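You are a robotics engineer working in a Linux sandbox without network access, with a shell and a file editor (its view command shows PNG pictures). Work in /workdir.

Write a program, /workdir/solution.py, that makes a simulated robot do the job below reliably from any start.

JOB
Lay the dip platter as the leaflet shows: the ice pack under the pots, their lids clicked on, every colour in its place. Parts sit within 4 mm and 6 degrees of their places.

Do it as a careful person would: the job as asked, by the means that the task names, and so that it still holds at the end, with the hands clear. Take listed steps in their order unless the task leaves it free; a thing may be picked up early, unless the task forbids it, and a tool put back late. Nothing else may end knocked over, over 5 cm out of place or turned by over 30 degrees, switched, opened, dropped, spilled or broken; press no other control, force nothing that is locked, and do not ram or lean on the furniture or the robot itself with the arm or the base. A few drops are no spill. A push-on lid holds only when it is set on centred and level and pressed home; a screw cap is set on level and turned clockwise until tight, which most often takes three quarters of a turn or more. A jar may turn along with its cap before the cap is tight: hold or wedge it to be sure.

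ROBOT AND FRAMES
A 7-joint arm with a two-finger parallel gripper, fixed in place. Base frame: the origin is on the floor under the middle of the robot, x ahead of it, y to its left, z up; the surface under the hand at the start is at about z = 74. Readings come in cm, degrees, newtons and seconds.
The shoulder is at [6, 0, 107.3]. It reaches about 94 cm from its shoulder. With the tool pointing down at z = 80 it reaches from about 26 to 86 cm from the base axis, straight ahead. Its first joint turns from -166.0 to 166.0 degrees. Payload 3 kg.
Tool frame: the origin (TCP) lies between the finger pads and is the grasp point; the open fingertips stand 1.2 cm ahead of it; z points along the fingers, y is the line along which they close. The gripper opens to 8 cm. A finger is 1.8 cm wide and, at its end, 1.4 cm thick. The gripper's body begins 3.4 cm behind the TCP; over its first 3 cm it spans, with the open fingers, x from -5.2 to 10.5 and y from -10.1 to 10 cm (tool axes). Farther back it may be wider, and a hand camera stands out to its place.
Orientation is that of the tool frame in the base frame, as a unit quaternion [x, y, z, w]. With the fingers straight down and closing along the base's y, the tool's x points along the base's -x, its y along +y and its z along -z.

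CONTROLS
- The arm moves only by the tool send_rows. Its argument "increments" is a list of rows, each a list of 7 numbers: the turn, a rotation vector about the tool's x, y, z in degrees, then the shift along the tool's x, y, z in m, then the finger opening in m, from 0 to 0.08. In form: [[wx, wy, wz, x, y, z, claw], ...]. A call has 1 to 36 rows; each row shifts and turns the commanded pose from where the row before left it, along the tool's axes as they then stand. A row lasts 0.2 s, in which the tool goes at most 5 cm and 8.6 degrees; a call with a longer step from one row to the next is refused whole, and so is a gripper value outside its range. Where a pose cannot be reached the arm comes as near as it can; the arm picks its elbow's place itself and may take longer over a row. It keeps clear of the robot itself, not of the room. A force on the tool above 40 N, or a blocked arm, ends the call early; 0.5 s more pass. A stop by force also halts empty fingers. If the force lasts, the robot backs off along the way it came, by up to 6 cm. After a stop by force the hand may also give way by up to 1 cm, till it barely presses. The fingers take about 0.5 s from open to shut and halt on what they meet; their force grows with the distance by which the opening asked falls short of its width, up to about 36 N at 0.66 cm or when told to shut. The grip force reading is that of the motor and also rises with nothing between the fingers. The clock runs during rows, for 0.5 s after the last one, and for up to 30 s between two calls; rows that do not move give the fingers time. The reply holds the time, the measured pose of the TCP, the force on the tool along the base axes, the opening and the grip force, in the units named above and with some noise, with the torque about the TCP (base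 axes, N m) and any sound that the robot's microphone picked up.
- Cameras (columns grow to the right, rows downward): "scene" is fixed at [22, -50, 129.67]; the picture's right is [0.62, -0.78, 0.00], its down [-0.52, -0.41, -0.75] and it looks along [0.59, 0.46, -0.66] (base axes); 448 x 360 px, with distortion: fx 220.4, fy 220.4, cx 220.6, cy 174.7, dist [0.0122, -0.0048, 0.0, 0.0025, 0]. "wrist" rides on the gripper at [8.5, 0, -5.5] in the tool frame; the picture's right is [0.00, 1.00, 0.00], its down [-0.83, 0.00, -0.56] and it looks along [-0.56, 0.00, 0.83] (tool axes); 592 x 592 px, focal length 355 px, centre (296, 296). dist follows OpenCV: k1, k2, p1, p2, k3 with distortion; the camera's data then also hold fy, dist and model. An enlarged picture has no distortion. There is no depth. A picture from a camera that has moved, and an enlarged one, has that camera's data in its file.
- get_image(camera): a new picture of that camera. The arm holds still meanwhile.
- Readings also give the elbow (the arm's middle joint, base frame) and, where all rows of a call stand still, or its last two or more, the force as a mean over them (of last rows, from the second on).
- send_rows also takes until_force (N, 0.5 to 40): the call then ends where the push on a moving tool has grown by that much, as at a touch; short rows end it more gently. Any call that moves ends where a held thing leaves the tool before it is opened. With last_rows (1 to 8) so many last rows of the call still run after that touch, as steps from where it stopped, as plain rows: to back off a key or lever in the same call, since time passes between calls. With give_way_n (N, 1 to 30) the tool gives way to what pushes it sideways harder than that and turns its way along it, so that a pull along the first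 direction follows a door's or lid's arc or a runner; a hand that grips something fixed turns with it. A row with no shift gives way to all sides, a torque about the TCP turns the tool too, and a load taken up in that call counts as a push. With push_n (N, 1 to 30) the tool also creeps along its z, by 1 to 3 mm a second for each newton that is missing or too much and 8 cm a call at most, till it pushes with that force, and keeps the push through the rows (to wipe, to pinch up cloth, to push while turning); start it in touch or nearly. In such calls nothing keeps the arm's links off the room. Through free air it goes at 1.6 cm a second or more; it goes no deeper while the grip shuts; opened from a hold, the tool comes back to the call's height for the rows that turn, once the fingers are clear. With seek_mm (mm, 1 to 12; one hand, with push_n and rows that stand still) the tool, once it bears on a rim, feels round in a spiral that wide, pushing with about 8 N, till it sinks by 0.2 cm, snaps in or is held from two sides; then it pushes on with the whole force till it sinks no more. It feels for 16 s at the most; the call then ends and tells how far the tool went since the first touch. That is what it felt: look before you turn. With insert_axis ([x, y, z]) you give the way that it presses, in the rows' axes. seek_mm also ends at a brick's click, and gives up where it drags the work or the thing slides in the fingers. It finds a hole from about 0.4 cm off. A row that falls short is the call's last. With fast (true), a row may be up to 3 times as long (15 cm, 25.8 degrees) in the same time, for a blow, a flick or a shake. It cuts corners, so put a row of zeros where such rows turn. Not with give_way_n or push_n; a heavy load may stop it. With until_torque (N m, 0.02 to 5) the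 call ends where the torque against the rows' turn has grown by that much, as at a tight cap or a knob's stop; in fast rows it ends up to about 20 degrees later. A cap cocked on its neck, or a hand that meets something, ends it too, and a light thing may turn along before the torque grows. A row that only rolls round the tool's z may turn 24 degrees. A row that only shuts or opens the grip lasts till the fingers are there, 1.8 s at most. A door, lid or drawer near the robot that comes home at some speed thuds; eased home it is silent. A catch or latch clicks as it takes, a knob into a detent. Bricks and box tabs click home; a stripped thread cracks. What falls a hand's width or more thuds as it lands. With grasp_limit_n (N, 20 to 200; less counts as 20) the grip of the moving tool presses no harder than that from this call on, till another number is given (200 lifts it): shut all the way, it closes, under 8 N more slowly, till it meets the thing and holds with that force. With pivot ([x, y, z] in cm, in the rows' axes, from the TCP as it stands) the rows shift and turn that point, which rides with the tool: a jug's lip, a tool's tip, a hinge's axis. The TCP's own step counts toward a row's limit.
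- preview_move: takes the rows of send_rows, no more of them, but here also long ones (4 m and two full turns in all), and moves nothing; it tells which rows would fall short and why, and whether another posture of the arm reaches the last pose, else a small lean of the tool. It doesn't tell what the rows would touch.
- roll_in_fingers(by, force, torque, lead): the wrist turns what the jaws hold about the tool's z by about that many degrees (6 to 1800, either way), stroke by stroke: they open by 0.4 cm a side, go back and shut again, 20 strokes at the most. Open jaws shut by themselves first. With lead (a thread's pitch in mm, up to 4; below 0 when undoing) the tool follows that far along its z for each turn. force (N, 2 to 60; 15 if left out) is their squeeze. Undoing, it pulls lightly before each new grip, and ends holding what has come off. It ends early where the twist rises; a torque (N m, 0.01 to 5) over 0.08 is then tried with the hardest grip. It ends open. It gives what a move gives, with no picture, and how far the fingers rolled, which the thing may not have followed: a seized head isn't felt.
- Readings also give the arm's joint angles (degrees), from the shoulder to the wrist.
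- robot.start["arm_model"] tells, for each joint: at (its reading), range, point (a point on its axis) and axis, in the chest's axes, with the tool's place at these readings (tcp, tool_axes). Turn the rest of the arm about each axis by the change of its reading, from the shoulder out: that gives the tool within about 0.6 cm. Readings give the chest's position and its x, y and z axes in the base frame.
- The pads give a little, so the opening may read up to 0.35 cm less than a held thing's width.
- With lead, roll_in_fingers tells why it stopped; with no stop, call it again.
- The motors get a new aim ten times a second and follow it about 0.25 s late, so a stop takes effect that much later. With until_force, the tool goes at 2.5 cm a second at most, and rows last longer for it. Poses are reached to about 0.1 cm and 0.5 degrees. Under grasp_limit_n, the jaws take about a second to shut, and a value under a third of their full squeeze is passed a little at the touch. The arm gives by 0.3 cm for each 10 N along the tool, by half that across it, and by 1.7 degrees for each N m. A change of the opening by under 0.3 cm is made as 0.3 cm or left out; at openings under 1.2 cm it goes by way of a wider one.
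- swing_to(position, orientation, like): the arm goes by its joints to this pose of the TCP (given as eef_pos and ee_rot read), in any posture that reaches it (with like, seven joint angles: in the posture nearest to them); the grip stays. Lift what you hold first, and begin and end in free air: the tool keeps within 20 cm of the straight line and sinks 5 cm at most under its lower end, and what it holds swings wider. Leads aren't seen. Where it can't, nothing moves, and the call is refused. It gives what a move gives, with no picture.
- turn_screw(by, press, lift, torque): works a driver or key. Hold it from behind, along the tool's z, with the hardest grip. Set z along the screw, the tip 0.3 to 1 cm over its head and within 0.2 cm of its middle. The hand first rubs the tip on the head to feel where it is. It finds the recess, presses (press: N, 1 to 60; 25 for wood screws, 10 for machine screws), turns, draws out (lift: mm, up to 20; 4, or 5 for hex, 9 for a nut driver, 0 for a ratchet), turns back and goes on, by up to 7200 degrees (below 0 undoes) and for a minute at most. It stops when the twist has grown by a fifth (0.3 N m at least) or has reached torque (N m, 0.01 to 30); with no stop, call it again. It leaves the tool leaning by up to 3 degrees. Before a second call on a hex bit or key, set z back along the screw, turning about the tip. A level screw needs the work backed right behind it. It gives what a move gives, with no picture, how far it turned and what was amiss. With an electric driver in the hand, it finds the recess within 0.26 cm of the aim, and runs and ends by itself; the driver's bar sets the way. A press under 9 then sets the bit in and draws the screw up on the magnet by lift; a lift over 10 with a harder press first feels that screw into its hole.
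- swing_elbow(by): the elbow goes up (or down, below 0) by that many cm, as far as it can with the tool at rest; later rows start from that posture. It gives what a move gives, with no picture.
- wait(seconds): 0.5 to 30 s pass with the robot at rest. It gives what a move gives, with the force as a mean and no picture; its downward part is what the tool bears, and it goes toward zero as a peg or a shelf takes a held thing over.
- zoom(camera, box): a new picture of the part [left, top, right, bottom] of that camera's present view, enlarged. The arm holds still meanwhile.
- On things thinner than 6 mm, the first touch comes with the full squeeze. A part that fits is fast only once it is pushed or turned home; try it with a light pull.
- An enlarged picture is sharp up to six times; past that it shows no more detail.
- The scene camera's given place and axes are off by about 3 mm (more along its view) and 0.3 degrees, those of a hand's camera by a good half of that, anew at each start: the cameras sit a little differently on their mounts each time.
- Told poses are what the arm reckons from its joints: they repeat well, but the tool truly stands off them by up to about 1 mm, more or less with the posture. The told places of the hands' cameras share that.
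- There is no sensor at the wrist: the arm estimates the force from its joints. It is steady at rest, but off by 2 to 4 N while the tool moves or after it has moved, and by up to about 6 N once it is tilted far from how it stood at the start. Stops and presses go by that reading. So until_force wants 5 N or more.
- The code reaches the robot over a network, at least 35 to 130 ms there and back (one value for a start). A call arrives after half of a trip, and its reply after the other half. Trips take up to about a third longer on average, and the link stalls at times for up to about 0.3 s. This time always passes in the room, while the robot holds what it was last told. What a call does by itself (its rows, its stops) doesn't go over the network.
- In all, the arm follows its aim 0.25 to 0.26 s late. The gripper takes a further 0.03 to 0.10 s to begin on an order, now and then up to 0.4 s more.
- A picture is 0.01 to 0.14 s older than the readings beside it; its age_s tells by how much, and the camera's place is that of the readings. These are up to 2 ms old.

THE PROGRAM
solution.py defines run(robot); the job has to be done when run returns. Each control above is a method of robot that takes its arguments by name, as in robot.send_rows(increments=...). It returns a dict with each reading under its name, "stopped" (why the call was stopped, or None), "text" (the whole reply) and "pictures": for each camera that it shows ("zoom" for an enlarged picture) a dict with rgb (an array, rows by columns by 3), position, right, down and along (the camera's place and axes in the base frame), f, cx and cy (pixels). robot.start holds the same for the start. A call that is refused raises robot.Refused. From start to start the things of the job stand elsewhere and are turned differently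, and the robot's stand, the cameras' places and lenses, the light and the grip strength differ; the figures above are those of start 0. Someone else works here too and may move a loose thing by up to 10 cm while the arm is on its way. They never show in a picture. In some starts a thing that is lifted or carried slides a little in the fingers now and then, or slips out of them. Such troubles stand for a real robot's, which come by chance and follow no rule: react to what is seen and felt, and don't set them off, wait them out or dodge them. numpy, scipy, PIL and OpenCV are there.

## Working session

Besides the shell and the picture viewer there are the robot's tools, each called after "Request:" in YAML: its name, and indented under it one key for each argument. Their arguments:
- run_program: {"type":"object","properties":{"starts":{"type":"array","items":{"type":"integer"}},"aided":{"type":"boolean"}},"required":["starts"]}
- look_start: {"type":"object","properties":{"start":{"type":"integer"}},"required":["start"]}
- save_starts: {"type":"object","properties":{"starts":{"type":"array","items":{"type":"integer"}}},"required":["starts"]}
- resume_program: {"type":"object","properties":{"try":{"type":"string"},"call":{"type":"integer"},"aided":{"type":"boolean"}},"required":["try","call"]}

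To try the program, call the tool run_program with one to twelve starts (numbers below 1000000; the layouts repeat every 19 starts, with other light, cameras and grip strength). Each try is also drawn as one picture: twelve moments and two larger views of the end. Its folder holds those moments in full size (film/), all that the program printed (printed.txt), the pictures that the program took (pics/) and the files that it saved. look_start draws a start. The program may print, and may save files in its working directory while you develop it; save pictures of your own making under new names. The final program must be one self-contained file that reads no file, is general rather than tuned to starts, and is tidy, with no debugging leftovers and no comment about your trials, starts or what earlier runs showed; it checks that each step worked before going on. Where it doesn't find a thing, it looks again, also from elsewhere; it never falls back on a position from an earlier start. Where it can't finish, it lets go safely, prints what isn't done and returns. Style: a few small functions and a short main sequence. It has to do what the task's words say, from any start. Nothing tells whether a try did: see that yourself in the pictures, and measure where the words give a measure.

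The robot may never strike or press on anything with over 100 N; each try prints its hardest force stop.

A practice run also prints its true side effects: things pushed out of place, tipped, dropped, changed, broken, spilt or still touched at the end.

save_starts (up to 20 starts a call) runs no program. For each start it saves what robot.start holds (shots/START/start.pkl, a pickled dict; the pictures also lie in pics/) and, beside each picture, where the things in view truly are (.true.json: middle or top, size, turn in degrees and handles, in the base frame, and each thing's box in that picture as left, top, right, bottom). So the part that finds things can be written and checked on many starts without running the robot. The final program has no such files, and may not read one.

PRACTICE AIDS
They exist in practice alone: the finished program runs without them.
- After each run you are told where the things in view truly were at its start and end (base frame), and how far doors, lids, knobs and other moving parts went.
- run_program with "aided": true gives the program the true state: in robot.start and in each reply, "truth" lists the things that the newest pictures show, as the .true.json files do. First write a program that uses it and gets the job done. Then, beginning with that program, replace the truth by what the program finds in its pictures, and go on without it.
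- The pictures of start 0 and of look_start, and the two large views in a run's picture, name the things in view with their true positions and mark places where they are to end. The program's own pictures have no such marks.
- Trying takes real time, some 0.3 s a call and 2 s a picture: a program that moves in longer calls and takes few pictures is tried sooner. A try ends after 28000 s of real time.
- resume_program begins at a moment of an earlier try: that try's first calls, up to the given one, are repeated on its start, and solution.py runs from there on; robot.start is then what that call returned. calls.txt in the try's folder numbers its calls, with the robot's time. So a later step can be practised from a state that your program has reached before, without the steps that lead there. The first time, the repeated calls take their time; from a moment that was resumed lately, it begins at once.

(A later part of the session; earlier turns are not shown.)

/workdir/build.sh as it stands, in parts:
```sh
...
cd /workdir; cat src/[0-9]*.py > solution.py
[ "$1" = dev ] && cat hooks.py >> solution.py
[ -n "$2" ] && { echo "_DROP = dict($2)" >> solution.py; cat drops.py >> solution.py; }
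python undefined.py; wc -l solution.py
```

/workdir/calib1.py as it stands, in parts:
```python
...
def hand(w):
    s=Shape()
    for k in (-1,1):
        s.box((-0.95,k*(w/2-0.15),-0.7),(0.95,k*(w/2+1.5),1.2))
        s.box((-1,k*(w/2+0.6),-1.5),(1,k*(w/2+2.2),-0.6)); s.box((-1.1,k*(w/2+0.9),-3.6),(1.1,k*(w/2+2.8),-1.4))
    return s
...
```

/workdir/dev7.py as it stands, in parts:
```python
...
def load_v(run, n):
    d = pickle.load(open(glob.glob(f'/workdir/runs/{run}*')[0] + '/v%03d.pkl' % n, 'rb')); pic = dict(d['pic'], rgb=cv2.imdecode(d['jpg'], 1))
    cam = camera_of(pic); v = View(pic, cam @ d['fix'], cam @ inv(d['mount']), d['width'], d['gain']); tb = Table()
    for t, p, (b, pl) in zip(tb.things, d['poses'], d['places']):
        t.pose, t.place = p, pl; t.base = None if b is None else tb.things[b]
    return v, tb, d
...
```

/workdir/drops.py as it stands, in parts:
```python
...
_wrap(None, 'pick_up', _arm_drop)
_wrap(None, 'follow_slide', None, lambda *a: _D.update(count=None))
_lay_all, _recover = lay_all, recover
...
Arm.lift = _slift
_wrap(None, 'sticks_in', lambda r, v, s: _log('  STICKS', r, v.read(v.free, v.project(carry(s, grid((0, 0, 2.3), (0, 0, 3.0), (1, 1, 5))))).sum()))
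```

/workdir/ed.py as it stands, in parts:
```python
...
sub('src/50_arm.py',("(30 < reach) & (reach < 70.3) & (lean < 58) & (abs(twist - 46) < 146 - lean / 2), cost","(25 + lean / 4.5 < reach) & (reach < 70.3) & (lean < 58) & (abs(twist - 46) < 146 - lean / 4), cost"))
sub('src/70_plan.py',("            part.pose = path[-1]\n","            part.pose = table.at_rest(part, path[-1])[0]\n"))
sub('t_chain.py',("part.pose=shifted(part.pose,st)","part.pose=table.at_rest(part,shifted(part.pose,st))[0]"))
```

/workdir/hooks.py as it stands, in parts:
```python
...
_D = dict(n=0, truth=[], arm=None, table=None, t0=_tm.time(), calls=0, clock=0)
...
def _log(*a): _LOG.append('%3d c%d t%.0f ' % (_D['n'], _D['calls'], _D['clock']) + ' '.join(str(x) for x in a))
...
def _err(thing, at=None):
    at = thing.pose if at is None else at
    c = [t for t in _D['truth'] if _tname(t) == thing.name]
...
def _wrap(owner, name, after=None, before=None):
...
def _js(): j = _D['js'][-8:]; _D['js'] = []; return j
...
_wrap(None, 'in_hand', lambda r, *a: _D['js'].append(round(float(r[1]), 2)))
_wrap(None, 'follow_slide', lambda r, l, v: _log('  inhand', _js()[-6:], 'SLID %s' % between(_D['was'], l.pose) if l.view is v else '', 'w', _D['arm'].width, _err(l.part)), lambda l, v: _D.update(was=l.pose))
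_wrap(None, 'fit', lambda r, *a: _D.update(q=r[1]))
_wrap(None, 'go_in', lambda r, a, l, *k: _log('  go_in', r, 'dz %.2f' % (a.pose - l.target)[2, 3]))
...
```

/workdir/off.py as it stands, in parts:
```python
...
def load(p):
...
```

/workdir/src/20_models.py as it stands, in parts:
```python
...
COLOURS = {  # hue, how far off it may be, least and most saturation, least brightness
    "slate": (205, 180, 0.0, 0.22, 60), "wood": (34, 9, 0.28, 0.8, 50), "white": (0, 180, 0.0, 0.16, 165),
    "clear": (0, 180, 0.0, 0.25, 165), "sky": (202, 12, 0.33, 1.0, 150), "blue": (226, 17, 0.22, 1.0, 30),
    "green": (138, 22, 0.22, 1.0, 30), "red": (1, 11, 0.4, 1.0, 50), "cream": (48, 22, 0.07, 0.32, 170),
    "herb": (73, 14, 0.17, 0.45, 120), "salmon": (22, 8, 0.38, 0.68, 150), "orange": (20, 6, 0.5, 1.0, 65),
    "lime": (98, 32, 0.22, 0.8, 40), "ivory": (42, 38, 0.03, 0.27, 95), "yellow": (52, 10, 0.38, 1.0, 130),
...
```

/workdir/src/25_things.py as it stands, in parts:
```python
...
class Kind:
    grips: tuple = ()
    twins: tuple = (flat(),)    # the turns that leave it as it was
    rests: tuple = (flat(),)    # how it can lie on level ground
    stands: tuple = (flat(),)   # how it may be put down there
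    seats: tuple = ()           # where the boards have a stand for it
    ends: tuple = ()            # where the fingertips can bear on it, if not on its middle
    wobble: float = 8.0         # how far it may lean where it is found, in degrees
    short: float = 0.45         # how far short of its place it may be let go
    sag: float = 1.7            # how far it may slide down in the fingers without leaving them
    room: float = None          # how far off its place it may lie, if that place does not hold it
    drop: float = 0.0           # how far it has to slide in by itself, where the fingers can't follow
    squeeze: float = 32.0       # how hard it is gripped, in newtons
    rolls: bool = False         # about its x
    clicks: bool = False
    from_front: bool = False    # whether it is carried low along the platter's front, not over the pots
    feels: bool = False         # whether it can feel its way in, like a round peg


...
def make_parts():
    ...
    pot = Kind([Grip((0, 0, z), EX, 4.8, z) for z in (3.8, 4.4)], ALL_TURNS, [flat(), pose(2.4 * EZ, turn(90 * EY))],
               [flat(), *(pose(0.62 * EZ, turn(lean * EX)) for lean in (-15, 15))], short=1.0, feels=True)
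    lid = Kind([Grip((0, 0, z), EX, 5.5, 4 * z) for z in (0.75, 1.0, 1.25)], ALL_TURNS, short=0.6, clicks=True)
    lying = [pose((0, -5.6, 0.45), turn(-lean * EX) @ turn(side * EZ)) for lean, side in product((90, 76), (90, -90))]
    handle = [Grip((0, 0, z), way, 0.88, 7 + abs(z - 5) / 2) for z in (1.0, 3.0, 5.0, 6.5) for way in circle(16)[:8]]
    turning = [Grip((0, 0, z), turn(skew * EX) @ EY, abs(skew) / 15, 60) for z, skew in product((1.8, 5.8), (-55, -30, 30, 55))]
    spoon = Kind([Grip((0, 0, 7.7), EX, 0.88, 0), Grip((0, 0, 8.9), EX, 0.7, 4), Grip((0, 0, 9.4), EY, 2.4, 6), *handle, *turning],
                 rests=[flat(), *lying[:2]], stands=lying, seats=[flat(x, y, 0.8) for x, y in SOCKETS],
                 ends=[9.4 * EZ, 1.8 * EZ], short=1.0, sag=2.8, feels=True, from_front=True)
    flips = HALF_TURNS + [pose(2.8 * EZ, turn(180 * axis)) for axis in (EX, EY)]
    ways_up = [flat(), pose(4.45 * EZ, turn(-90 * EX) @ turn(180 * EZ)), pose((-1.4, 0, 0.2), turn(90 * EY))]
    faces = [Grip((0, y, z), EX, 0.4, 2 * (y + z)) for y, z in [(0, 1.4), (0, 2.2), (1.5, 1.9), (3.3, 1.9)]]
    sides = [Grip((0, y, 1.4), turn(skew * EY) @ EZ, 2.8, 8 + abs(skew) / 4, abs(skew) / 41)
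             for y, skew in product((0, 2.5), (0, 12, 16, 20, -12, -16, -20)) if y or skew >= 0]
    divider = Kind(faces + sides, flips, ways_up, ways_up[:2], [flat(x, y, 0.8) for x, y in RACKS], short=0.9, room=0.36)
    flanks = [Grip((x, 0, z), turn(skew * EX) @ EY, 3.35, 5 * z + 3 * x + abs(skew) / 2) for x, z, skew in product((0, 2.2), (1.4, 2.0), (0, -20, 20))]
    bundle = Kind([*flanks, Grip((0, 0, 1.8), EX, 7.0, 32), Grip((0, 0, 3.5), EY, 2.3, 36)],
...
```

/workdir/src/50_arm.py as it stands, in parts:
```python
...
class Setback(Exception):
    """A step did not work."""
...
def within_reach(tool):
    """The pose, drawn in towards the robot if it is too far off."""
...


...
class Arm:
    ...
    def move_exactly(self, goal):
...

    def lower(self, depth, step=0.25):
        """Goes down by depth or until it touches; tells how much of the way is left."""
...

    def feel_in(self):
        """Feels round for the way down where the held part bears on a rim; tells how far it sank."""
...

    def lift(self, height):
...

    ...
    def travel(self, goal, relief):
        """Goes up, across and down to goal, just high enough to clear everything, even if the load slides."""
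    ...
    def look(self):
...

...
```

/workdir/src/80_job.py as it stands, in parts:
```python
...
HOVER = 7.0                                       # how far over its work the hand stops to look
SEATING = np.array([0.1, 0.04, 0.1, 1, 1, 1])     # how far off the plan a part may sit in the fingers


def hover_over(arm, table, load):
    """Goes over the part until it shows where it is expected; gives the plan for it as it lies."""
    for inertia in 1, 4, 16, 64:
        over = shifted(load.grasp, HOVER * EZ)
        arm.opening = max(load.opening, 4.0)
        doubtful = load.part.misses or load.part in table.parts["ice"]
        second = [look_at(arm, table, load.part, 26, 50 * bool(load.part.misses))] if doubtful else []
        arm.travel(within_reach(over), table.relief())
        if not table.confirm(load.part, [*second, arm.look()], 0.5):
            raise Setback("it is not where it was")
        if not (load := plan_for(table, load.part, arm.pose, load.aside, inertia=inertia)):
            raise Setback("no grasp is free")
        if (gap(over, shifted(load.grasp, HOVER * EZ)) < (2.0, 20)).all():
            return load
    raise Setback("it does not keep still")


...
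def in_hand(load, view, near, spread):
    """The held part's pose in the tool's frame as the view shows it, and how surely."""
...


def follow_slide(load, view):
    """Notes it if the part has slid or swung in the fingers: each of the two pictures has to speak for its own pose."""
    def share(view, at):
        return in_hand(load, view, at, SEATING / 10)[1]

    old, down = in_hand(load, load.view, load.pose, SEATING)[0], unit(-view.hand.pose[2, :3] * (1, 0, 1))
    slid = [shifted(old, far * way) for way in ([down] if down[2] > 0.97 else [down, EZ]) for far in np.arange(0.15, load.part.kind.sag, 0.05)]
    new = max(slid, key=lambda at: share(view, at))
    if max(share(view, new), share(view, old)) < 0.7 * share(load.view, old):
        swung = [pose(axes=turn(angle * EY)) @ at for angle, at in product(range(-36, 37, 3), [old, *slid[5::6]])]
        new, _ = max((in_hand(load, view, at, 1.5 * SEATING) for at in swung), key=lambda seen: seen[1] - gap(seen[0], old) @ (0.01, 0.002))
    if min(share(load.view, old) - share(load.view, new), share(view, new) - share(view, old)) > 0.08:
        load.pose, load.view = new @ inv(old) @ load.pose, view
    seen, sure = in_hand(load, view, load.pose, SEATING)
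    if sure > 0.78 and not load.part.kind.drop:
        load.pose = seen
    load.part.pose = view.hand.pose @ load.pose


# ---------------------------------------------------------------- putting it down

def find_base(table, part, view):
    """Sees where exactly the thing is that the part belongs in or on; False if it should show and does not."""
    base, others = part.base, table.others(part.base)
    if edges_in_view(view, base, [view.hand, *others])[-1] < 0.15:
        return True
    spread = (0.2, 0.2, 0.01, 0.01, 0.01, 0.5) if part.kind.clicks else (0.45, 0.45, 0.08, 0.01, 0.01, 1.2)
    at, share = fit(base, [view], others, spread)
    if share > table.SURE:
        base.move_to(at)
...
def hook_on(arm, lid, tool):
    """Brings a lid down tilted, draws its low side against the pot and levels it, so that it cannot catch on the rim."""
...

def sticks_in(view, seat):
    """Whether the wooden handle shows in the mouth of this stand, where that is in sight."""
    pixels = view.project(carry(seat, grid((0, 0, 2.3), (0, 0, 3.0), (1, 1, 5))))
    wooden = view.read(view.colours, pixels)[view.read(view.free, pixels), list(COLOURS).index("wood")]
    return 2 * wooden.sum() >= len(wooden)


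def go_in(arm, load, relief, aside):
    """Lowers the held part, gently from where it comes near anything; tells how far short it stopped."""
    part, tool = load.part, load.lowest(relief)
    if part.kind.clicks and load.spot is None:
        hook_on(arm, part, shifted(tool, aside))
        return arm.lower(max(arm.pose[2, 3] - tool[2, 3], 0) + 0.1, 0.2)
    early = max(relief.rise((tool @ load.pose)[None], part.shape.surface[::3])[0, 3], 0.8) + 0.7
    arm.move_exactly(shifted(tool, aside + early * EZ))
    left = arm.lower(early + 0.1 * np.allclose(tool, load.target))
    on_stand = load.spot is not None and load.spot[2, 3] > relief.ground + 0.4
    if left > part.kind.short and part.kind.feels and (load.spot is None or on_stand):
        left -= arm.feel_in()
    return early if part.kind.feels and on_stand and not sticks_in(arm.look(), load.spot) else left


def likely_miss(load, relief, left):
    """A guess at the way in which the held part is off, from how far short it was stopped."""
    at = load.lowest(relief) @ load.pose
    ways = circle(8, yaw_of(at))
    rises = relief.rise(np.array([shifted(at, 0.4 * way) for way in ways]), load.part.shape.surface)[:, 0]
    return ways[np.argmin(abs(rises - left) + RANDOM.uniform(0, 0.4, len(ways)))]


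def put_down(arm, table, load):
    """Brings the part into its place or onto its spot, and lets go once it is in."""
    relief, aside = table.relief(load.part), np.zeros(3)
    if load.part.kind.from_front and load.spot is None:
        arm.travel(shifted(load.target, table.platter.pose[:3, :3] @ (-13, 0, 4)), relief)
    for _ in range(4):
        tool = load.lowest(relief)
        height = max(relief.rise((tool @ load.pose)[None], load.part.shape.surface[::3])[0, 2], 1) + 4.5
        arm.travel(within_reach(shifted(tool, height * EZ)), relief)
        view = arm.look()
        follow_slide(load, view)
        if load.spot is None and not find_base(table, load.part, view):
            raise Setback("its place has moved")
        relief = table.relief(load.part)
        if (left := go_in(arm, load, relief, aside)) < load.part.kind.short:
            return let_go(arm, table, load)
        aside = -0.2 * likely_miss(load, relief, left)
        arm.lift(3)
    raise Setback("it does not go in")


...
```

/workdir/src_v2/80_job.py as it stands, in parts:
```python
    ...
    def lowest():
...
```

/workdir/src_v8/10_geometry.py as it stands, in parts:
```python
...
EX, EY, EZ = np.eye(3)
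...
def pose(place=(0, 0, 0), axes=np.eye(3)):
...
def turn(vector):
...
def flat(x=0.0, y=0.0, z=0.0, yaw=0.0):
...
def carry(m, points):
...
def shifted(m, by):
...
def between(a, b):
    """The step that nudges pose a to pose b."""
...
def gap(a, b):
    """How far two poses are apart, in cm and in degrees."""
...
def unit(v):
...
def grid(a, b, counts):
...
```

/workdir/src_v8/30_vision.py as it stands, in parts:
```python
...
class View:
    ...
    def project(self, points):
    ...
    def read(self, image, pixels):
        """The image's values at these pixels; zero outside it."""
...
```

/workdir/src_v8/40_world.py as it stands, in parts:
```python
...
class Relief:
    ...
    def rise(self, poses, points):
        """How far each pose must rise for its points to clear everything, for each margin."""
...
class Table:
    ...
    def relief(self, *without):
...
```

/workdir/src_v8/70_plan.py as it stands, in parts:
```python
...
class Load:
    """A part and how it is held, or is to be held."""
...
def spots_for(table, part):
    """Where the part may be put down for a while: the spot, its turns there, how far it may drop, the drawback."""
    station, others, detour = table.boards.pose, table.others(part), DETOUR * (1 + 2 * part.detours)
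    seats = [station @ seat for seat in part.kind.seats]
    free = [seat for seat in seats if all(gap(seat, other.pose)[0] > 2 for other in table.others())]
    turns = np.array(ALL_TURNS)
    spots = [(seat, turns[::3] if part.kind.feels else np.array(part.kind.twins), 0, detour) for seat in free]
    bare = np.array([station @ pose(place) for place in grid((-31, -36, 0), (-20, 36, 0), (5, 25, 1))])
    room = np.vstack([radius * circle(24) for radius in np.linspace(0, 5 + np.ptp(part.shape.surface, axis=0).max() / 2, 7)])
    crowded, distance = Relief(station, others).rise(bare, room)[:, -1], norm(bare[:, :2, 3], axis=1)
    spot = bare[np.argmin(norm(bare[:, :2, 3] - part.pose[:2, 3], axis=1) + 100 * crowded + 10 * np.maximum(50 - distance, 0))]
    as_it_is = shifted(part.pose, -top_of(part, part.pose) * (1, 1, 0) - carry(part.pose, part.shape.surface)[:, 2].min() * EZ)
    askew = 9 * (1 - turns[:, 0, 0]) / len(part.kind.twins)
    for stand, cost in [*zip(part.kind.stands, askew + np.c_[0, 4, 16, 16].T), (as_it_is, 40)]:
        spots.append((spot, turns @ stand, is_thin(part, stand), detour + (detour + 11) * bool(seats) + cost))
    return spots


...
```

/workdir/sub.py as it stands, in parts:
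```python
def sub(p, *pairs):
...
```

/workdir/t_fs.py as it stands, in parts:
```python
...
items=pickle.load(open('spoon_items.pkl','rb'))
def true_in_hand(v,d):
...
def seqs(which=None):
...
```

```bash
cd /workdir && cat > /tmp/e2.py <<'EOF'
exec(open('sub.py').read())
sub('src/25_things.py',
 ("    feels: bool = False         # whether it can feel its way in, like a round peg\n",
  "    feels: bool = False         # whether it can feel its way in by sliding over the rim\n"
  "    peg: bool = False           # whether it goes into a narrow hole with a long end, which may swing in the fingers\n"),
 ("sag=2.8, feels=True, from_front=True","sag=2.8, peg=True, from_front=True"))
sub('src/70_plan.py',("turns[::3] if part.kind.feels else","turns[::3] if part.kind.peg else"))
sub('src/80_job.py',
 ("    for inertia in 1, 4, 16, 64:\n","    for inertia in 1, 4, 16:\n"),
 ('''    raise Setback("it does not keep still")
''','''    arm.travel(within_reach(shifted(load.grasp, HOVER * EZ)), table.relief())
    return load
'''),
 ('''    if max(share(view, new), share(view, old)) < 0.7 * share(load.view, old):
        swung = [pose(axes=turn(angle * EY)) @ at for angle, at in product(range(-36, 37, 3), [old, *slid[5::6]])]
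        new, _ = max((in_hand(load, view, at, 1.5 * SEATING) for at in swung), key=lambda seen: seen[1] - gap(seen[0], old) @ (0.01, 0.002))
''','''    if load.part.kind.peg and share(view, old) < 0.92 * share(load.view, old):
        swung = [pose(axes=turn(angle * EY)) @ at for angle, at in product(range(-32, 33, 4), [old, *slid[2::5]])]
        new, _ = max((in_hand(load, view, at, SWAY) for at in swung), key=lambda seen: seen[1] - gap(seen[0], old) @ (0.01, 0.002))
'''),
 ("SEATING = np.array([0.1, 0.04, 0.1, 1, 1, 1])     # how far off the plan a part may sit in the fingers\n",
  "SEATING = np.array([0.1, 0.04, 0.1, 1, 1, 1])     # how far off the plan a part may sit in the fingers,\n"
  "SWAY = np.array([0.1, 0.08, 0.15, 1.5, 2, 1.5])   # and off a guess once it has swung there\n"),
 ('''    """Whether the wooden handle shows in the mouth of this stand, where that is in sight."""
    pixels = view.project(carry(seat, grid((0, 0, 2.3), (0, 0, 3.0), (1, 1, 5))))
    wooden = view.read(view.colours, pixels)[view.read(view.free, pixels), list(COLOURS).index("wood")]
    return 2 * wooden.sum() >= len(wooden)
''','''    """Whether the wooden handle shows in the mouth of this stand and not in front of it, where that is in sight."""
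    def wooden(points):
        pixels = view.project(seat[:3, 3] + points)
        return np.sign(view.read(view.colours, pixels)[view.read(view.free, pixels), list(COLOURS).index("wood")] - 0.5).sum()

    front = 1.1 * unit((view.camera - seat)[:3, 3] * (1, 1, 0))
    return wooden(np.linspace(2.3 * EZ, 3.0 * EZ, 5)) >= 0 >= wooden(front + np.linspace(1.2 * EZ, 2.0 * EZ, 5))


def poke_in(arm, load, floor):
    """Tries a peg that bears on a rim a little nearer and farther, which the camera judges worst; tells how far short it stopped."""
    start = shifted(arm.aim, 0.8 * EZ)
    way = unit(np.cross(EZ, start[:3, 1]))
    for step in 0.14, -0.14, 0.28, -0.28, 0.42, -0.42:
        arm.lift(start[2, 3] - arm.aim[2, 3])
        arm.move_exactly(shifted(start, step * way))
        if (left := arm.lower(start[2, 3] - floor, 0.15)) < load.part.kind.short:
            break
    return left
'''),
 ('''    on_stand = load.spot is not None and load.spot[2, 3] > relief.ground + 0.4
    if left > part.kind.short and part.kind.feels and (load.spot is None or on_stand):
        left -= arm.feel_in()
    return early if part.kind.feels and on_stand and not sticks_in(arm.look(), load.spot) else left
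''','''    on_stand = load.spot is not None and load.spot[2, 3] > relief.ground + 0.4
    if left > part.kind.short and part.kind.feels and load.spot is None:
        left -= arm.feel_in()
    if left > part.kind.short and part.kind.peg and (load.spot is None or on_stand):
        left = poke_in(arm, load, tool[2, 3])
    return early if part.kind.peg and on_stand and not sticks_in(arm.look(), load.spot) else left
'''),
 ("        aside = -0.2 * likely_miss(load, relief, left)\n","        aside = -0.2 * likely_miss(load, relief, left) * (not load.part.kind.peg)\n"))
EOF
python /tmp/e2.py; time python t_fs.py 027 030 032 033 035 036 | cut -c1-130
```

```text
start54 87 w0.78 ax0.26 moved [-0.1   0.08  0.13] err [ 0.1  -0.08 -0.13] tilt 106.3/104 q0.33 0.6s
start54 91 w0.78 ax-0.13 moved [0.08 0.08 0.69] err [-0.08 -0.08 -0.69] tilt 76.1/73 q0.35 0.6s
start54 95 w2.26 ax-0.00 moved [ 0.28  0.13 -0.12] err [-0.28 -0.13  0.12] tilt 89.9/90 q0.14 3.1s
start54 111 w2.23 ax-0.00 moved [ 0.32  0.03 -0.06] err [-0.32 -0.03  0.06] tilt 90.0/90 q0.45 3.3s
start54 115 w2.23 ax-0.00 moved [ 0.35  0.1  -0.11] err [-0.35 -0.1   0.11] tilt 90.0/90 q0.26 3.2s
start54 119 w0.78 ax-0.00 moved [ 0.54 -0.   -0.16] err [-0.54  0.    0.16] tilt 89.9/90 q0.37 2.9s
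start54 123 w0.78 ax-0.00 moved [ 0.68  0.03 -0.06] err [-0.68 -0.03  0.06] tilt 90.0/90 q0.50 0.5s
start54 168 w0.78 ax-1.00 moved [ 0.22  0.11 -0.1 ] err [-0.22 -0.11  0.1 ] tilt 0.0/1 q0.61 0.6s
start54 257 w2.26 ax-0.00 moved [ 0.25  0.04 -0.02] err [-0.25 -0.04  0.02] tilt 90.0/90 q0.43 3.2s
start54 261 w2.26 ax-0.00 moved [0.28 0.05 0.67] err [-0.07 -0.08  0.03] tilt 79.5/79 q0.30 3.3s
start54 265 w2.26 ax-0.00 moved [ 0.25  0.06 -0.01] err [-0.25 -0.06  0.01] tilt 90.1/90 q0.33 3.3s
start54 269 w2.26 ax-0.00 moved [ 0.31  0.12 -0.  ] err [-0.31 -0.12  0.  ] tilt 90.0/90 q0.30 0.7s
start54 273 w2.26 ax-0.00 moved [0.33 0.01 0.01] err [-0.33 -0.01 -0.01] tilt 90.0/90 q0.38 3.2s
start54 277 w2.26 ax-0.00 moved [ 0.27  0.06 -0.02] err [-0.27 -0.06  0.02] tilt 90.0/90 q0.38 0.7s
start54 281 w2.26 ax-0.00 moved [ 0.32  0.07 -0.05] err [-0.32 -0.07  0.05] tilt 90.1/90 q0.35 0.7s
start55 56 w0.76 ax-1.00 moved [-0.3   0.11  0.02] err [ 0.3  -0.11 -0.02] tilt 0.7/1 q0.59 0.6s
start55 109 w0.77 ax-0.38 moved [ 0.83  0.09 -0.19] err [-0.83 -0.09  0.19] tilt 89.9/85 q0.38 4.8s
start55 113 w2.25 ax-0.00 moved [ 0.25  0.16 -0.1 ] err [-0.25 -0.16  0.1 ] tilt 89.9/90 q0.12 0.7s
start55 117 w0.76 ax-0.00 moved [ 0.29  0.05 -0.08] err [-0.29 -0.05  0.08] tilt 89.9/90 q0.64 0.5s
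start55 121 w2.25 ax-0.00 moved [ 0.23  0.15 -0.05] err [-0.23 -0.15  0.05] tilt 90.1/90 q0.33 0.6s
start55 125 w0.76 ax-0.00 moved [ 0.29  0.07 -0.03] err [-0.29 -0.07  0.03] tilt 89.9/90 q0.54 0.5s
start55 154 w2.25 ax-0.00 moved [ 0.21  0.12 -0.07] err [-0.21 -0.12  0.07] tilt 89.7/90 q0.42 0.7s
start55 158 w0.76 ax-0.00 moved [ 0.4   0.08 -0.1 ] err [-0.4  -0.08  0.1 ] tilt 89.7/89 q0.46 0.6s
start56 119 w0.72 ax-1.00 moved [ 0.29  0.02 -0.01] err [-0.29 -0.02  0.01] tilt 0.0/1 q0.58 0.7s
start56 150 w2.22 ax-0.00 moved [ 0.35  0.06 -0.  ] err [-0.35 -0.06  0.  ] tilt 90.3/90 q0.47 3.2s
start56 154 w0.78 ax-0.00 moved [ 0.48 -0.02 -0.06] err [-0.48  0.02  0.06] tilt 90.0/90 q0.41 0.6s
start56 158 w0.78 ax-0.00 moved [ 0.59 -0.05 -0.11] err [-0.59  0.05  0.11] tilt 90.0/90 q0.44 0.6s
start56 162 w2.22 ax-0.00 moved [ 0.39  0.   -0.07] err [-0.39 -0.    0.07] tilt 90.1/90 q0.20 3.1s
start56 166 w2.22 ax-0.00 moved [ 0.39 -0.01  0.01] err [-0.39  0.01 -0.01] tilt 90.5/91 q0.39 0.7s
start56 170 w2.22 ax-0.00 moved [ 0.35 -0.03  0.01] err [-0.35  0.03 -0.01] tilt 90.4/90 q0.33 2.9s
start56 174 w2.22 ax-0.00 moved [ 0.37  0.01 -0.01] err [-0.37 -0.01  0.01] tilt 89.9/90 q0.38 0.6s
start56 178 w2.22 ax-0.00 moved [ 0.43  0.03 -0.05] err [-0.43 -0.03  0.05] tilt 90.1/90 q0.36 0.6s
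start56 182 w2.25 ax-0.00 moved [ 0.32  0.01 -0.08] err [-0.32 -0.01  0.08] tilt 90.0/90 q0.48 2.8s
start56 186 w2.22 ax-0.00 moved [ 0.41  0.02 -0.04] err [-0.41 -0.02  0.04] tilt 90.3/90 q0.21 3.1s
start56 190 w2.22 ax-0.00 moved [ 0.4  -0.   -0.06] err [-0.4   0.    0.06] tilt 90.4/90 q0.44 0.6s
start56 194 w2.22 ax-0.00 moved [ 0.44 -0.05 -0.04] err [-0.44  0.05  0.04] tilt 90.4/90 q0.41 0.6s
start56 230 w0.78 ax-1.00 moved [-0.68  0.13 -0.16] err [ 0.68 -0.13  0.16] tilt 0.0/3 q0.41 0.6s
start56 254 w0.78 ax-0.13 moved [-0.03 -0.04 -0.46] err [0.03 0.04 0.46] tilt 82.8/78 q0.35 2.6s
start57 57 w0.79 ax0.26 moved [-0.06  0.07  0.02] err [ 0.06 -0.07 -0.02] tilt 106.8/103 q0.35 3.0s
start57 61 w2.23 ax-0.00 moved [0.33 0.02 0.08] err [-0.33 -0.02 -0.08] tilt 90.2/90 q0.38 3.2s
start57 65 w2.26 ax-0.00 moved [ 0.3  -0.02  0.15] err [-0.3   0.02 -0.15] tilt 90.1/90 q0.31 3.3s
start57 69 w2.23 ax-0.00 moved [0.33 0.07 0.15] err [-0.33 -0.07 -0.15] tilt 89.8/90 q0.44 0.7s
start57 73 w2.23 ax-0.00 moved [0.3  0.08 0.09] err [-0.3  -0.08 -0.09] tilt 90.1/90 q0.43 0.7s
start57 85 w2.25 ax-0.00 moved [0.34 0.14 0.16] err [-0.34 -0.14 -0.16] tilt 90.1/90 q0.25 0.6s
start57 89 w2.23 ax-0.00 moved [0.32 0.12 0.17] err [-0.32 -0.12 -0.17] tilt 90.0/90 q0.39 0.6s
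start57 102 w0.76 ax-0.00 moved [-0.22  0.09  0.13] err [ 0.14 -0.06 -0.23] tilt 89.6/90 q0.32 2.4s
start57 106 w2.23 ax-0.00 moved [0.18 0.13 0.17] err [-0.18 -0.13 -0.17] tilt 90.3/90 q0.21 3.2s
start57 114 w2.23 ax-0.00 moved [0.34 0.05 0.17] err [-0.34 -0.05 -0.17] tilt 90.0/90 q0.43 0.6s
start57 128 w0.76 ax0.13 moved [-0.03  0.12  0.34] err [ 0.03 -0.12 -0.22] tilt 89.0/89 q0.85 0.6s
start59 59 w0.80 ax-0.61 moved [ 0.26 -0.08  0.39] err [-0.26  0.08 -0.39] tilt 0.7/1 q0.34 1.0s
start59 137 w2.24 ax-0.61 moved [ 0.24 -0.14  0.13] err [-0.13  0.08 -0.22] tilt 1.4/1 q0.81 1.2s
start59 145 w0.78 ax-1.00 moved [-0.68 -0.09 -0.08] err [0.68 0.09 0.08] tilt 0.7/0 q0.39 0.6s
start59 146 w0.78 ax-1.00 moved [-0.66 -0.09 -0.03] err [0.66 0.09 0.03] tilt 0.7/1 q0.42 0.6s
start59 147 w0.78 ax-1.00 moved [-0.61 -0.1  -0.08] err [0.61 0.1  0.08] tilt 0.7/2 q0.39 0.6s
start60 145 w0.77 ax-0.71 moved [0.24 0.02 0.18] err [-0.24 -0.02 -0.18] tilt 0.0/0 q0.58 1.0s
start61 109 w2.24 ax-0.00 moved [-0.42 -0.18  0.13] err [ 0.42  0.18 -0.13] tilt 90.1/90 q0.26 3.2s
start62 156 w0.76 ax-1.00 moved [-0.4  0.   0.1] err [ 0.4 -0.  -0.1] tilt 0.0/0 q0.47 0.6s
start62 157 w0.76 ax-1.00 moved [-0.33 -0.02  0.04] err [ 0.33  0.02 -0.04] tilt 0.0/1 q0.53 0.6s
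start62 226 w0.76 ax-0.61 moved [0.18 0.08 0.25] err [-0.18 -0.08 -0.25] tilt 0.5/1 q0.39 4.7s
start62 248 w0.76 ax-0.99 moved [-0.39  0.05  0.07] err [ 0.39 -0.05 -0.07] tilt 0.3/2 q0.39 0.7s
start64 98 w0.78 ax-1.00 moved [-0.03 -0.01  0.09] err [ 0.03  0.01 -0.09] tilt 0.9/6 q0.53 0.6s
start64 99 w0.80 ax-1.00 moved [-0.1   0.03 -0.25] err [ 0.25 -0.03  0.24] tilt 3.1/7 q0.65 2.9s
start66 87 w0.71 ax-1.00 moved [ 0.27  0.02 -0.04] err [-0.27 -0.02  0.04] tilt 0.5/5 q0.45 0.7s
start66 102 w0.71 ax-1.00 moved [-0.1   0.03  0.47] err [ 0.1  -0.03 -0.47] tilt 0.0/4 q0.46 0.7s
start69 127 w0.80 ax-1.00 moved [0.69 0.02 0.01] err [-0.69 -0.02 -0.01] tilt 0.4/5 q0.46 0.6s
start69 132 w0.80 ax-1.00 moved [-0.15 -0.   -0.05] err [0.15 0.   0.05] tilt 0.0/4 q0.63 0.6s
start69 133 w0.80 ax-1.00 moved [-0.23  0.03 -0.28] err [ 0.23 -0.03  0.28] tilt 0.5/4 q0.57 0.7s
start69 134 w0.80 ax-1.00 moved [-0.14  0.04 -0.48] err [ 0.14 -0.04  0.48] tilt 0.0/3 q0.56 0.7s
start107 56 w0.65 ax-1.00 moved [-0.07 -0.16  1.83] err [ 0.06  0.04 -0.12] tilt 1.9/2 q0.71 3.0s
start107 57 w0.65 ax-1.00 moved [ 0.11 -0.15  1.66] err [ 0.05  0.05 -0.03] tilt 4.5/7 q0.70 3.0s
start107 58 w0.65 ax-1.00 moved [ 0.08 -0.09  1.53] err [ 0.07 -0.01 -0.01] tilt 5.6/8 q0.68 3.0s
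start108 169 w0.70 ax-1.00 moved [-0.28 -0.03  0.75] err [0.21 0.04 0.06] tilt 1.2/0 q0.80 2.9s
start108 179 w0.65 ax-1.00 moved [-0.08  0.09  1.67] err [ 0.06 -0.01  0.05] tilt 1.2/1 q0.74 2.8s
start108 180 w0.65 ax-1.00 moved [-0.1   0.09  1.45] err [0.   0.01 0.17] tilt 6.4/6 q0.81 3.0s
start108 181 w0.68 ax-1.00 moved [-0.05  0.06  1.4 ] err [-0.04 -0.01  0.13] tilt 6.2/6 q0.81 2.8s
start108 200 w0.63 ax-0.99 moved [-0.38  0.15  2.22] err [ 0.35 -0.04  0.04] tilt 3.0/3 q0.59 2.8s
start108 201 w0.63 ax-0.99 moved [-0.3   0.1   2.03] err [0.22 0.   0.16] tilt 7.3/7 q0.53 2.6s
start108 202 w0.65 ax-0.99 moved [-0.26  0.05  1.85] err [0.07 0.04 0.23] tilt 6.2/6 q0.57 2.5s
start108 243 w0.78 ax-0.00 moved [-0.28 -0.02  0.04] err [ 0.28  0.02 -0.04] tilt 89.7/90 q0.48 2.1s
start109 185 w0.70 ax-1.00 moved [ 0.16 -0.12  0.91] err [-0.24  0.13  0.2 ] tilt 2.1/3 q0.74 2.5s
start109 190 w0.70 ax-1.00 moved [-0.05 -0.09  0.92] err [-0.02  0.09  0.07] tilt 0.6/0 q0.79 2.5s
start109 211 w0.78 ax-0.26 moved [-0.39 -0.01 -0.16] err [0.39 0.01 0.16] tilt 89.9/90 q0.31 4.3s
start109 227 w0.73 ax-1.00 moved [-0.14 -0.12  0.5 ] err [ 0.14  0.12 -0.5 ] tilt 0.0/4 q0.46 0.5s
start109 228 w0.73 ax-1.00 moved [-0.19 -0.06  0.25] err [ 0.19  0.06 -0.25] tilt 0.5/7 q0.50 0.5s
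start109 229 w0.76 ax-1.00 moved [-0.21 -0.07  0.1 ] err [ 0.21  0.07 -0.1 ] tilt 0.6/10 q0.44 0.6s
start110 46 w0.68 ax-1.00 moved [-0.28  0.03  1.31] err [ 0.08  0.02 -0.14] tilt 3.5/1 q0.41 2.5s
start110 56 w0.65 ax-1.00 moved [-0.15  0.06  1.88] err [ 0.02  0.04 -0.14] tilt 2.3/1 q0.65 2.6s
start110 57 w0.65 ax-1.00 moved [-0.08  0.1   1.7 ] err [-0.05  0.    0.05] tilt 4.2/5 q0.50 2.5s
start110 58 w0.68 ax-1.00 moved [0.39 0.1  1.56] err [ 0.03 -0.04  0.  ] tilt 11.5/11 q0.62 2.5s
start110 75 w0.68 ax-1.00 moved [0.43 0.01 0.95] err [-0.43 -0.01 -0.95] tilt 0.0/6 q0.37 0.6s
start110 80 w0.72 ax-1.00 moved [ 0.08 -0.01  0.12] err [-0.08  0.01 -0.12] tilt 0.6/4 q0.29 0.6s
start110 85 w0.65 ax-1.00 moved [ 0.11 -0.03  1.67] err [-0.11  0.03 -1.67] tilt 0.4/3 q0.22 2.5s
start110 86 w0.65 ax-1.00 moved [0.13 0.02 1.53] err [-0.15 -0.08  0.12] tilt 1.1/2 q0.62 2.5s
start110 87 w0.68 ax-1.00 moved [ 0.02 -0.02  1.48] err [-0.23 -0.02  0.15] tilt 2.5/3 q0.64 2.5s
start110 106 w0.76 ax-1.00 moved [-0.25  0.06  0.17] err [ 0.26 -0.06  0.93] tilt 0.6/5 q0.55 0.5s
start110 107 w0.80 ax-1.00 moved [-0.28  0.1  -0.21] err [ 0.29 -0.1   1.31] tilt 0.9/6 q0.53 2.5s
start110 108 w0.80 ax-1.00 moved [-0.46  0.08 -0.42] err [-0.09 -0.01  2.29] tilt 7.8/6 q0.59 2.5s
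still 140 median [-0.01 -0.02  0.01  0.  ] rms [0.16 0.07 0.12 1.45]
moved 60 median [-0.06 -0.01  0.05  0.02] rms [0.36 0.07 0.46 2.01]
real	5m3.903s
user	5m0.103s
sys	0m0.396s
```

```bash
cd /workdir && cat > t_fs3.py <<'EOF'
from t_fs import *
import t_fs
SP=np.array([0.2,0.08,0.2,1.5,3,1.5])
PX=float(os.environ.get('PX',0.08)); TH=float(os.environ.get('TH',0.72))
def follow(load, view):
    found=[in_hand(load, view, load.pose, SEATING)]
    if found[0][1] < TH:
        down = unit(-view.hand.pose[2, :3] * (1, 0, 1)); side=np.cross(EY,down)
        for x, far, angle in product((-0.45,0,0.45), np.arange(-0.4, 2.9, 0.4), range(-32,33,8)):
            found.append(in_hand(load, view, pose(axes=turn(angle * EY)) @ shifted(load.pose, far*down+x*side), SP))
        def rank(seen):
            rel=seen[0]@inv(load.pose); slide=-inv(rel)[:3,3]
            return seen[1]-PX*abs(slide@side)-0.01*abs(slide@down)-0.002*gap(rel,pose())[1]
        best=max(found,key=rank)
        load.pose=best[0]
    else: load.pose=found[0][0]
E=[]
for (run,m),ns in seqs(sys.argv[1:]).items():
    v0,tb,d0=load_v(run,m); load=None
    for n in ns[:2]:
        v,tb,d=load_v(run,n); sp=tb.things[d['load'][0]]
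        if load is None: load=Load(sp,d['load'][1],0.88,2,flat(),view=v0); nominal=load.pose
        if abs((v.hand.pose@nominal)[2,2])<0.9: break
        tr=true_in_hand(v,d)
        if tr is None: continue
        t=time.time(); follow(load,v); t=time.time()-t
        c=carry(load.pose,5.6*EZ); tilt=np.degrees(np.arccos(min(1,(v.hand.pose@load.pose)[2,2]))); moved=tr[0]-carry(nominal,5.6*EZ)
        E.append((*(c-tr[0]),tilt-tr[1],norm(moved),t))
        if abs(c-tr[0])[0]>0.28 or abs(c-tr[0])[2]>0.5 or abs(tilt-tr[1])>2.5: print(run[9:],n,'w%.2f'%d['width'],'ax%.2f'%nominal[2,2],'mv',moved,'err',c-tr[0],'%.0f/%d'%(tilt,tr[1]),'q%.2f'%in_hand(load,v,load.pose,SEATING/10)[1])
E=np.array(E)
for name,sel in ('still',E[:,4]<=0.3),('moved',E[:,4]>0.3): print(name,sel.sum(),'median',np.median(E[sel,:4],0),'rms',np.sqrt((E[sel,:4]**2).mean(0)),'searched',(E[sel,5]>1).sum(),E[:,5].max())
EOF
(python t_fs3.py 027 030 032 033 > /tmp/a.txt &  python t_fs3.py 035 036 > /tmp/b.txt; wait); cat /tmp/a.txt /tmp/b.txt
```

```text
56 230 w0.78 ax-1.00 mv [-0.68  0.13 -0.16] err [ 0.47 -0.14  0.26] 3/3 q0.69
59 145 w0.78 ax-1.00 mv [-0.68 -0.09 -0.08] err [ 0.47  0.12 -0.32] 3/0 q0.61
59 146 w0.78 ax-1.00 mv [-0.66 -0.09 -0.03] err [ 0.43  0.11 -0.35] 3/1 q0.64
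62 226 w0.76 ax-0.61 mv [0.18 0.08 0.25] err [-0.22 -0.06  0.32] 6/1 q0.75
62 248 w0.76 ax-0.99 mv [-0.39  0.05  0.07] err [ 0.31 -0.01 -0.56] 1/2 q0.69
64 99 w0.80 ax-1.00 mv [-0.1   0.03 -0.25] err [ 0.21 -0.03  0.21] 3/7 q0.72
66 82 w0.81 ax-0.61 mv [-0.16  0.04 -0.14] err [ 0.45 -0.01 -0.16] 8/0 q0.71
66 87 w0.71 ax-1.00 mv [ 0.27  0.02 -0.04] err [-0.18 -0.06 -0.36] 1/5 q0.60
66 102 w0.71 ax-1.00 mv [-0.1   0.03  0.47] err [ 0.28 -0.07 -0.59] 4/4 q0.65
69 127 w0.80 ax-1.00 mv [0.69 0.02 0.01] err [-0.38 -0.04  0.37] 5/5 q0.67
69 132 w0.80 ax-1.00 mv [-0.15 -0.   -0.05] err [ 0.21 -0.    0.08] 1/4 q0.71
still 51 median [-0.04 -0.01  0.04  0.  ] rms [0.12 0.06 0.12 1.65] searched 12 3.0211081504821777
moved 15 median [ 0.1  -0.03 -0.05  0.03] rms [0.28 0.09 0.3  1.76] searched 12 3.0211081504821777
108 200 w0.63 ax-0.99 mv [-0.38  0.15  2.22] err [ 0.3  -0.02 -0.06] 2/3 q0.78
109 216 w2.24 ax-0.71 mv [ 0.   -0.06 -0.1 ] err [ 0.16  0.08 -0.11] 5/0 q0.94
109 222 w0.76 ax-1.00 mv [-0.2  -0.1   0.03] err [ 0.18  0.1  -0.5 ] 2/1 q0.68
110 75 w0.68 ax-1.00 mv [0.43 0.01 0.95] err [-0.6  -0.01  0.58] 3/6 q0.58
110 80 w0.72 ax-1.00 mv [ 0.08 -0.01  0.12] err [-0.08 -0.   -0.49] 1/4 q0.51
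110 85 w0.65 ax-1.00 mv [ 0.11 -0.03  1.67] err [ 0.44 -0.03 -0.08] 8/3 q0.66
110 156 w0.76 ax-0.61 mv [-0.15  0.09  0.07] err [ 0.2  -0.11 -0.24] 7/2 q0.72
still 24 median [0.02 0.03 0.01 0.02] rms [0.1  0.07 0.16 1.71] searched 7 2.8536951541900635
moved 20 median [0.06 0.02 0.   0.13] rms [0.21 0.06 0.24 1.62] searched 17 2.8536951541900635
```

```bash
cd /workdir && cat > /tmp/e3.py <<'EOF'
exec(open('sub.py').read())
s=open('src/80_job.py').read()
a=s.index('def follow_slide(load, view):'); b=s.index('# ---------------------------------------------------------------- putting it down')
s=s[:a]+'''def follow_slide(load, view):
    """Notes it if the part has slid in the fingers: each of the two pictures has to speak for its own pose."""
    def share(view, at):
        return in_hand(load, view, at, SEATING / 10)[1]

    old, down = in_hand(load, load.view, load.pose, SEATING)[0], unit(-view.hand.pose[2, :3] * (1, 0, 1))
    slid = [shifted(old, far * way) for way in ([down] if down[2] > 0.97 else [down, EZ]) for far in np.arange(0.15, load.part.kind.sag, 0.05)]
    new = max(slid, key=lambda at: share(view, at))
    if min(share(load.view, old) - share(load.view, new), share(view, new) - share(view, old)) > 0.08:
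        load.pose, load.view = new @ inv(old) @ load.pose, view
    seen, sure = in_hand(load, view, load.pose, SEATING)
    if sure > 0.78 and not load.part.kind.drop:
        load.pose = seen


def follow_swing(load, view):
    """Finds a peg in the fingers anew, slid and swung as it may be, unless it shows where it is expected."""
    def rank(seen):
        slide, swing = (load.pose @ inv(seen[0]))[:3, 3], gap(seen[0], load.pose)[1]
        return seen[1] - 0.01 * norm(slide) - 0.08 * norm(np.cross(slide, down)) - np.interp(swing, (0, 6, 36), (0, 0.06, 0.11))

    found, down = [in_hand(load, view, load.pose, SEATING)], unit(-view.hand.pose[2, :3] * (1, 0, 1))
    if found[0][1] < 0.72:
        for aside, far, angle in product((-0.4, 0, 0.4), np.arange(-0.6, load.part.kind.sag, 0.3), range(-32, 33, 4)):
            found.append(in_hand(load, view, pose(axes=turn(angle * EY)) @ shifted(load.pose, far * down + aside * np.cross(EY, down)), SWAY))
    load.pose, _ = max(found, key=rank)


'''+s[b:]
a=s.index('def sticks_in(view, seat):'); b=s.index('def likely_miss(')
s=s[:a]+'''def sticks_in(view, mouth):
    """Whether the wooden handle shows in the mouth of a socket and not in front of it, where that is in sight."""
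    def wooden(points):
        pixels = view.project(mouth + points)
        return np.sign(view.read(view.colours, pixels)[view.read(view.free, pixels), list(COLOURS).index("wood")] - 0.5).sum()

    front = unit((view.camera[:3, 3] - mouth) * (1, 1, 0))
    return wooden(np.linspace(0.1 * EZ, 0.8 * EZ, 5)) >= 0 >= wooden(front - np.linspace(0.1 * EZ, 0.8 * EZ, 5))


def poke_in(arm, load, tool, depth):
    """Lowers a peg into a socket of this depth; tells whether it went in. Where it meets the rim, the height of the touch
    shows how far along the line of sight the picture misled, and it is tried at small steps from there."""
    foot = (tool @ load.pose)[:3, 3]
    sight, over = unit(foot - (tool @ arm.mount)[:3, 3]), shifted(tool, (depth + 1) * EZ)
    arm.move_exactly(over)
    if (left := arm.lower(depth + 1.1, 0.2)) > depth - 1.1:
        longer = np.clip(left - depth, -0.8, 0.8)
        over = shifted(over, (left - depth) * EZ + longer * sight[2] * sight * (1, 1, 0))
        for step in 0, 0.14, -0.14, 0.28, -0.28, 0.42, -0.42:
            arm.lift(over[2, 3] - arm.aim[2, 3])
            arm.move_exactly(shifted(over, step * unit(sight * (1, 1, 0))))
            if (left := arm.lower(depth + 1, 0.15)) < depth - 1.1:
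                break
    return left < depth - 1.1 and (load.spot is None and left < 0.6 or sticks_in(arm.look(), foot + depth * EZ))


def go_in(arm, load, relief, aside):
    """Lowers the held part, gently from where it comes near anything; tells how far short it stopped."""
    part, tool = load.part, load.lowest(relief)
    if part.kind.clicks and load.spot is None:
        hook_on(arm, part, shifted(tool, aside))
        return arm.lower(max(arm.pose[2, 3] - tool[2, 3], 0) + 0.1, 0.2)
    if part.kind.peg and (depth := relief.rise((tool @ load.pose)[None], [0 * EZ])[0, 0]) > 1:
        return 0 if poke_in(arm, load, tool, depth) else depth
    early = max(relief.rise((tool @ load.pose)[None], part.shape.surface[::3])[0, 3], 0.8) + 0.7
    arm.move_exactly(shifted(tool, aside + early * EZ))
    left = arm.lower(early + 0.1 * np.allclose(tool, load.target))
    return left - arm.feel_in() if left > part.kind.short and part.kind.feels and load.spot is None else left


'''+s[b:]
open('src/80_job.py','w').write(s)
sub('src/80_job.py',
 ("        follow_slide(load, view)\n","        (follow_swing if load.part.kind.peg else follow_slide)(load, view)\n        load.part.pose = view.hand.pose @ load.pose\n"),
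 (" * (not load.part.kind.peg)\n","\n"),
 ("SWAY = np.array([0.1, 0.08, 0.15, 1.5, 2, 1.5]) ","SWAY = np.array([0.15, 0.08, 0.15, 1, 1.5, 1])  "))
sub('hooks.py',("_wrap(None, 'fit',","_wrap(None, 'follow_swing', lambda r, l, v: _log('  inhand', 'q %.2f n %d' % (_D['js'][0] if len(_D['js']) > 99 else _D['js'][-1], len(_D['js'])), max(_js()), 'SLID %s' % between(_D['was'], l.pose) if (gap(_D['was'], l.pose) > (0.25, 2)).any() else '', 'w', _D['arm'].width, _err(l.part, v.hand.pose @ l.pose)), lambda l, v: _D.update(was=l.pose, js=[]))\n_wrap(None, 'poke_in', lambda r, a, l, t, d: _log('  POKE', r, 'depth %.1f' % d, 'at', between(t, a.pose)[:3] @ t[:3, :3]))\n_wrap(None, 'fit',"),
 ("'w', _D['arm'].width, _err(l.part)), lambda l, v: _D.update(was=l.pose))","'w', _D['arm'].width, _err(l.part, v.hand.pose @ l.pose)), lambda l, v: _D.update(was=l.pose))"))
sub('drops.py',("_wrap(None, 'follow_slide', None, lambda *a: _D.update(count=None))","for _n in 'follow_slide', 'follow_swing': _wrap(None, _n, None, lambda *a: _D.update(count=None))"),
 ("_log('  STICKS', r, v.read(v.free, v.project(carry(s, grid((0, 0, 2.3), (0, 0, 3.0), (1, 1, 5))))).sum())","_log('  STICKS', r, v.read(v.free, v.project(s + np.linspace(0.1 * EZ, 0.8 * EZ, 5))).sum())"))
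t=open('t_fs3.py').read(); a=t.index('SP=np'); b=t.index('E=[]'); open('t_fs3.py','w').write(t[:a]+'follow=follow_swing\n'+t[b:])
EOF
python /tmp/e3.py; (python t_fs3.py 027 030 032 033 > /tmp/a.txt &  python t_fs3.py 035 036 > /tmp/b.txt; wait); cat /tmp/a.txt /tmp/b.txt; cat t_lost.py | head -40
```

```text
56 230 w0.78 ax-1.00 mv [-0.68  0.13 -0.16] err [ 0.24 -0.15  0.12] 0/3 q0.70
59 141 w0.76 ax-1.00 mv [ 0.01  0.03 -0.05] err [ 0.09 -0.01 -0.5 ] 1/1 q0.64
59 145 w0.78 ax-1.00 mv [-0.68 -0.09 -0.08] err [ 0.29  0.12 -0.55] 1/0 q0.65
59 146 w0.78 ax-1.00 mv [-0.66 -0.09 -0.03] err [ 0.27  0.11 -0.61] 1/1 q0.66
61 135 w0.77 ax-1.00 mv [ 0.21 -0.03 -0.08] err [ 0.22  0.02 -0.52] 1/0 q0.65
62 248 w0.76 ax-0.99 mv [-0.39  0.05  0.07] err [ 0.37 -0.01 -0.63] 1/2 q0.68
64 99 w0.80 ax-1.00 mv [-0.1   0.03 -0.25] err [ 0.18 -0.03  0.22] 3/7 q0.74
66 82 w0.81 ax-0.61 mv [-0.16  0.04 -0.14] err [ 0.35 -0.   -0.24] 1/0 q0.67
66 87 w0.71 ax-1.00 mv [ 0.27  0.02 -0.04] err [-0.23 -0.06 -0.29] 1/5 q0.58
66 102 w0.71 ax-1.00 mv [-0.1   0.03  0.47] err [ 0.25 -0.07 -0.54] 4/4 q0.66
69 127 w0.80 ax-1.00 mv [0.69 0.02 0.01] err [-0.39 -0.02  0.53] 1/5 q0.64
69 132 w0.80 ax-1.00 mv [-0.15 -0.   -0.05] err [ 0.21 -0.    0.08] 1/4 q0.71
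69 133 w0.80 ax-1.00 mv [-0.23  0.03 -0.28] err [ 0.27 -0.06  0.04] 1/4 q0.71
still 51 median [-0.04 -0.01  0.04  0.  ] rms [0.12 0.06 0.15 1.15] searched 12 7.483152389526367
moved 15 median [ 0.18 -0.02 -0.08 -0.03] rms [0.24 0.09 0.36 1.61] searched 12 7.483152389526367
107 57 w0.65 ax-1.00 mv [ 0.11 -0.15  1.66] err [ 0.1   0.06 -0.13] 4/7 q0.72
108 200 w0.63 ax-0.99 mv [-0.38  0.15  2.22] err [ 0.29 -0.02 -0.05] 2/3 q0.77
109 222 w0.76 ax-1.00 mv [-0.2  -0.1   0.03] err [ 0.25  0.1  -0.62] 1/1 q0.68
109 227 w0.73 ax-1.00 mv [-0.14 -0.12  0.5 ] err [ 0.09  0.13 -0.82] 0/4 q0.58
109 228 w0.73 ax-1.00 mv [-0.19 -0.06  0.25] err [-0.04  0.07 -0.38] 4/7 q0.65
110 75 w0.68 ax-1.00 mv [0.43 0.01 0.95] err [-0.35 -0.01  0.57] 1/6 q0.56
110 80 w0.72 ax-1.00 mv [ 0.08 -0.01  0.12] err [-0.12 -0.   -0.43] 1/4 q0.50
110 106 w0.76 ax-1.00 mv [-0.25  0.06  0.17] err [ 0.2  -0.05  0.43] 1/5 q0.63
110 107 w0.80 ax-1.00 mv [-0.28  0.1  -0.21] err [ 0.24 -0.09  0.58] 1/6 q0.65
still 24 median [0.01 0.03 0.01 0.  ] rms [0.11 0.07 0.19 0.83] searched 7 7.158562898635864
moved 20 median [ 0.06  0.02  0.07 -0.57] rms [0.18 0.06 0.31 2.36] searched 17 7.158562898635864
exec(open('dev.py').read())
TN={'dip spoon':'spoon','white divider':'divider','clear pot lid':'lid','red pepper bundle':'pepper bundle','white radish bundle':'radish bundle','baby corn bundle':'corn bundle','bamboo platter':'platter'}
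H={'platter':4.8,'ice pack':1.8,'pot holder':2.8,'lid':1.4,'spoon':11.2,'divider':2.8}
def err(T,thing,S):
    c=[t for t in T if TN.get(t['name'],t['name'].replace(' dip',''))==thing.name]
    if not c: return 'no truth'
    mid=carry(thing.pose,(0,0,H.get(thing.name,5.2 if 'pot' in thing.name else 3.45)/2)); t=min(c,key=lambda t:norm(mid-t['centre']))
    return 'at %s ERR %s tilt %.0f/%.0f'%(carry(inv(S),mid),(mid-t['centre'])@S[:3,:3],np.degrees(np.arccos(min(1,thing.pose[2,2]))),t['tilt'])
_j=judged; J=[]
def judged(*a):
    r=_j(*a); J.append(round(float(r[1]),2)); return r
def setup(run,pics,refs,first):
    L=[load_v(run,n) for n in pics]; tb=L[-1][1]; tb0=load_v(run,first)[1]
    tb.first_views=[load_v(run,n)[0] for n in refs]; tb.first_finds=tb0.loose
    for t in tb.things:
        if t.base: t.base.fitting.append(t); t.laid=bool(in_place(t))
    return [l[0] for l in L],tb,sum((l[2]['truth'] for l in L),[])
def trial(run,pics,k,refs=(4,5,6,7),first=8):
    vs,tb,T=setup(run,pics,refs,first); th=tb.things[k]; th.laid=False; J.clear(); t0=time.time()
    r=tb.search(th,vs); print(run,pics[0],th.name,r,J,err(T,th,tb.boards.pose),'%.0fs'%(time.time()-t0),flush=True)
    return vs,tb,th
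if __name__=='__main__' and len(sys.argv)==1:
    v,tb,d=load_v('022_start67',107); print([(i,t.name,carry(inv(tb.boards.pose),t.pose[:3,3]).round()) for i,t in enumerate(tb.things) if t.name in('spoon','divider')])
    for run,p,k in [('022_start67',76,11),('022_start67',86,12),('022_start67',104,11),('022_start65',100,16),('022_start65',108,16)]:
        trial(run,list(range(p,p+4)),k)
```

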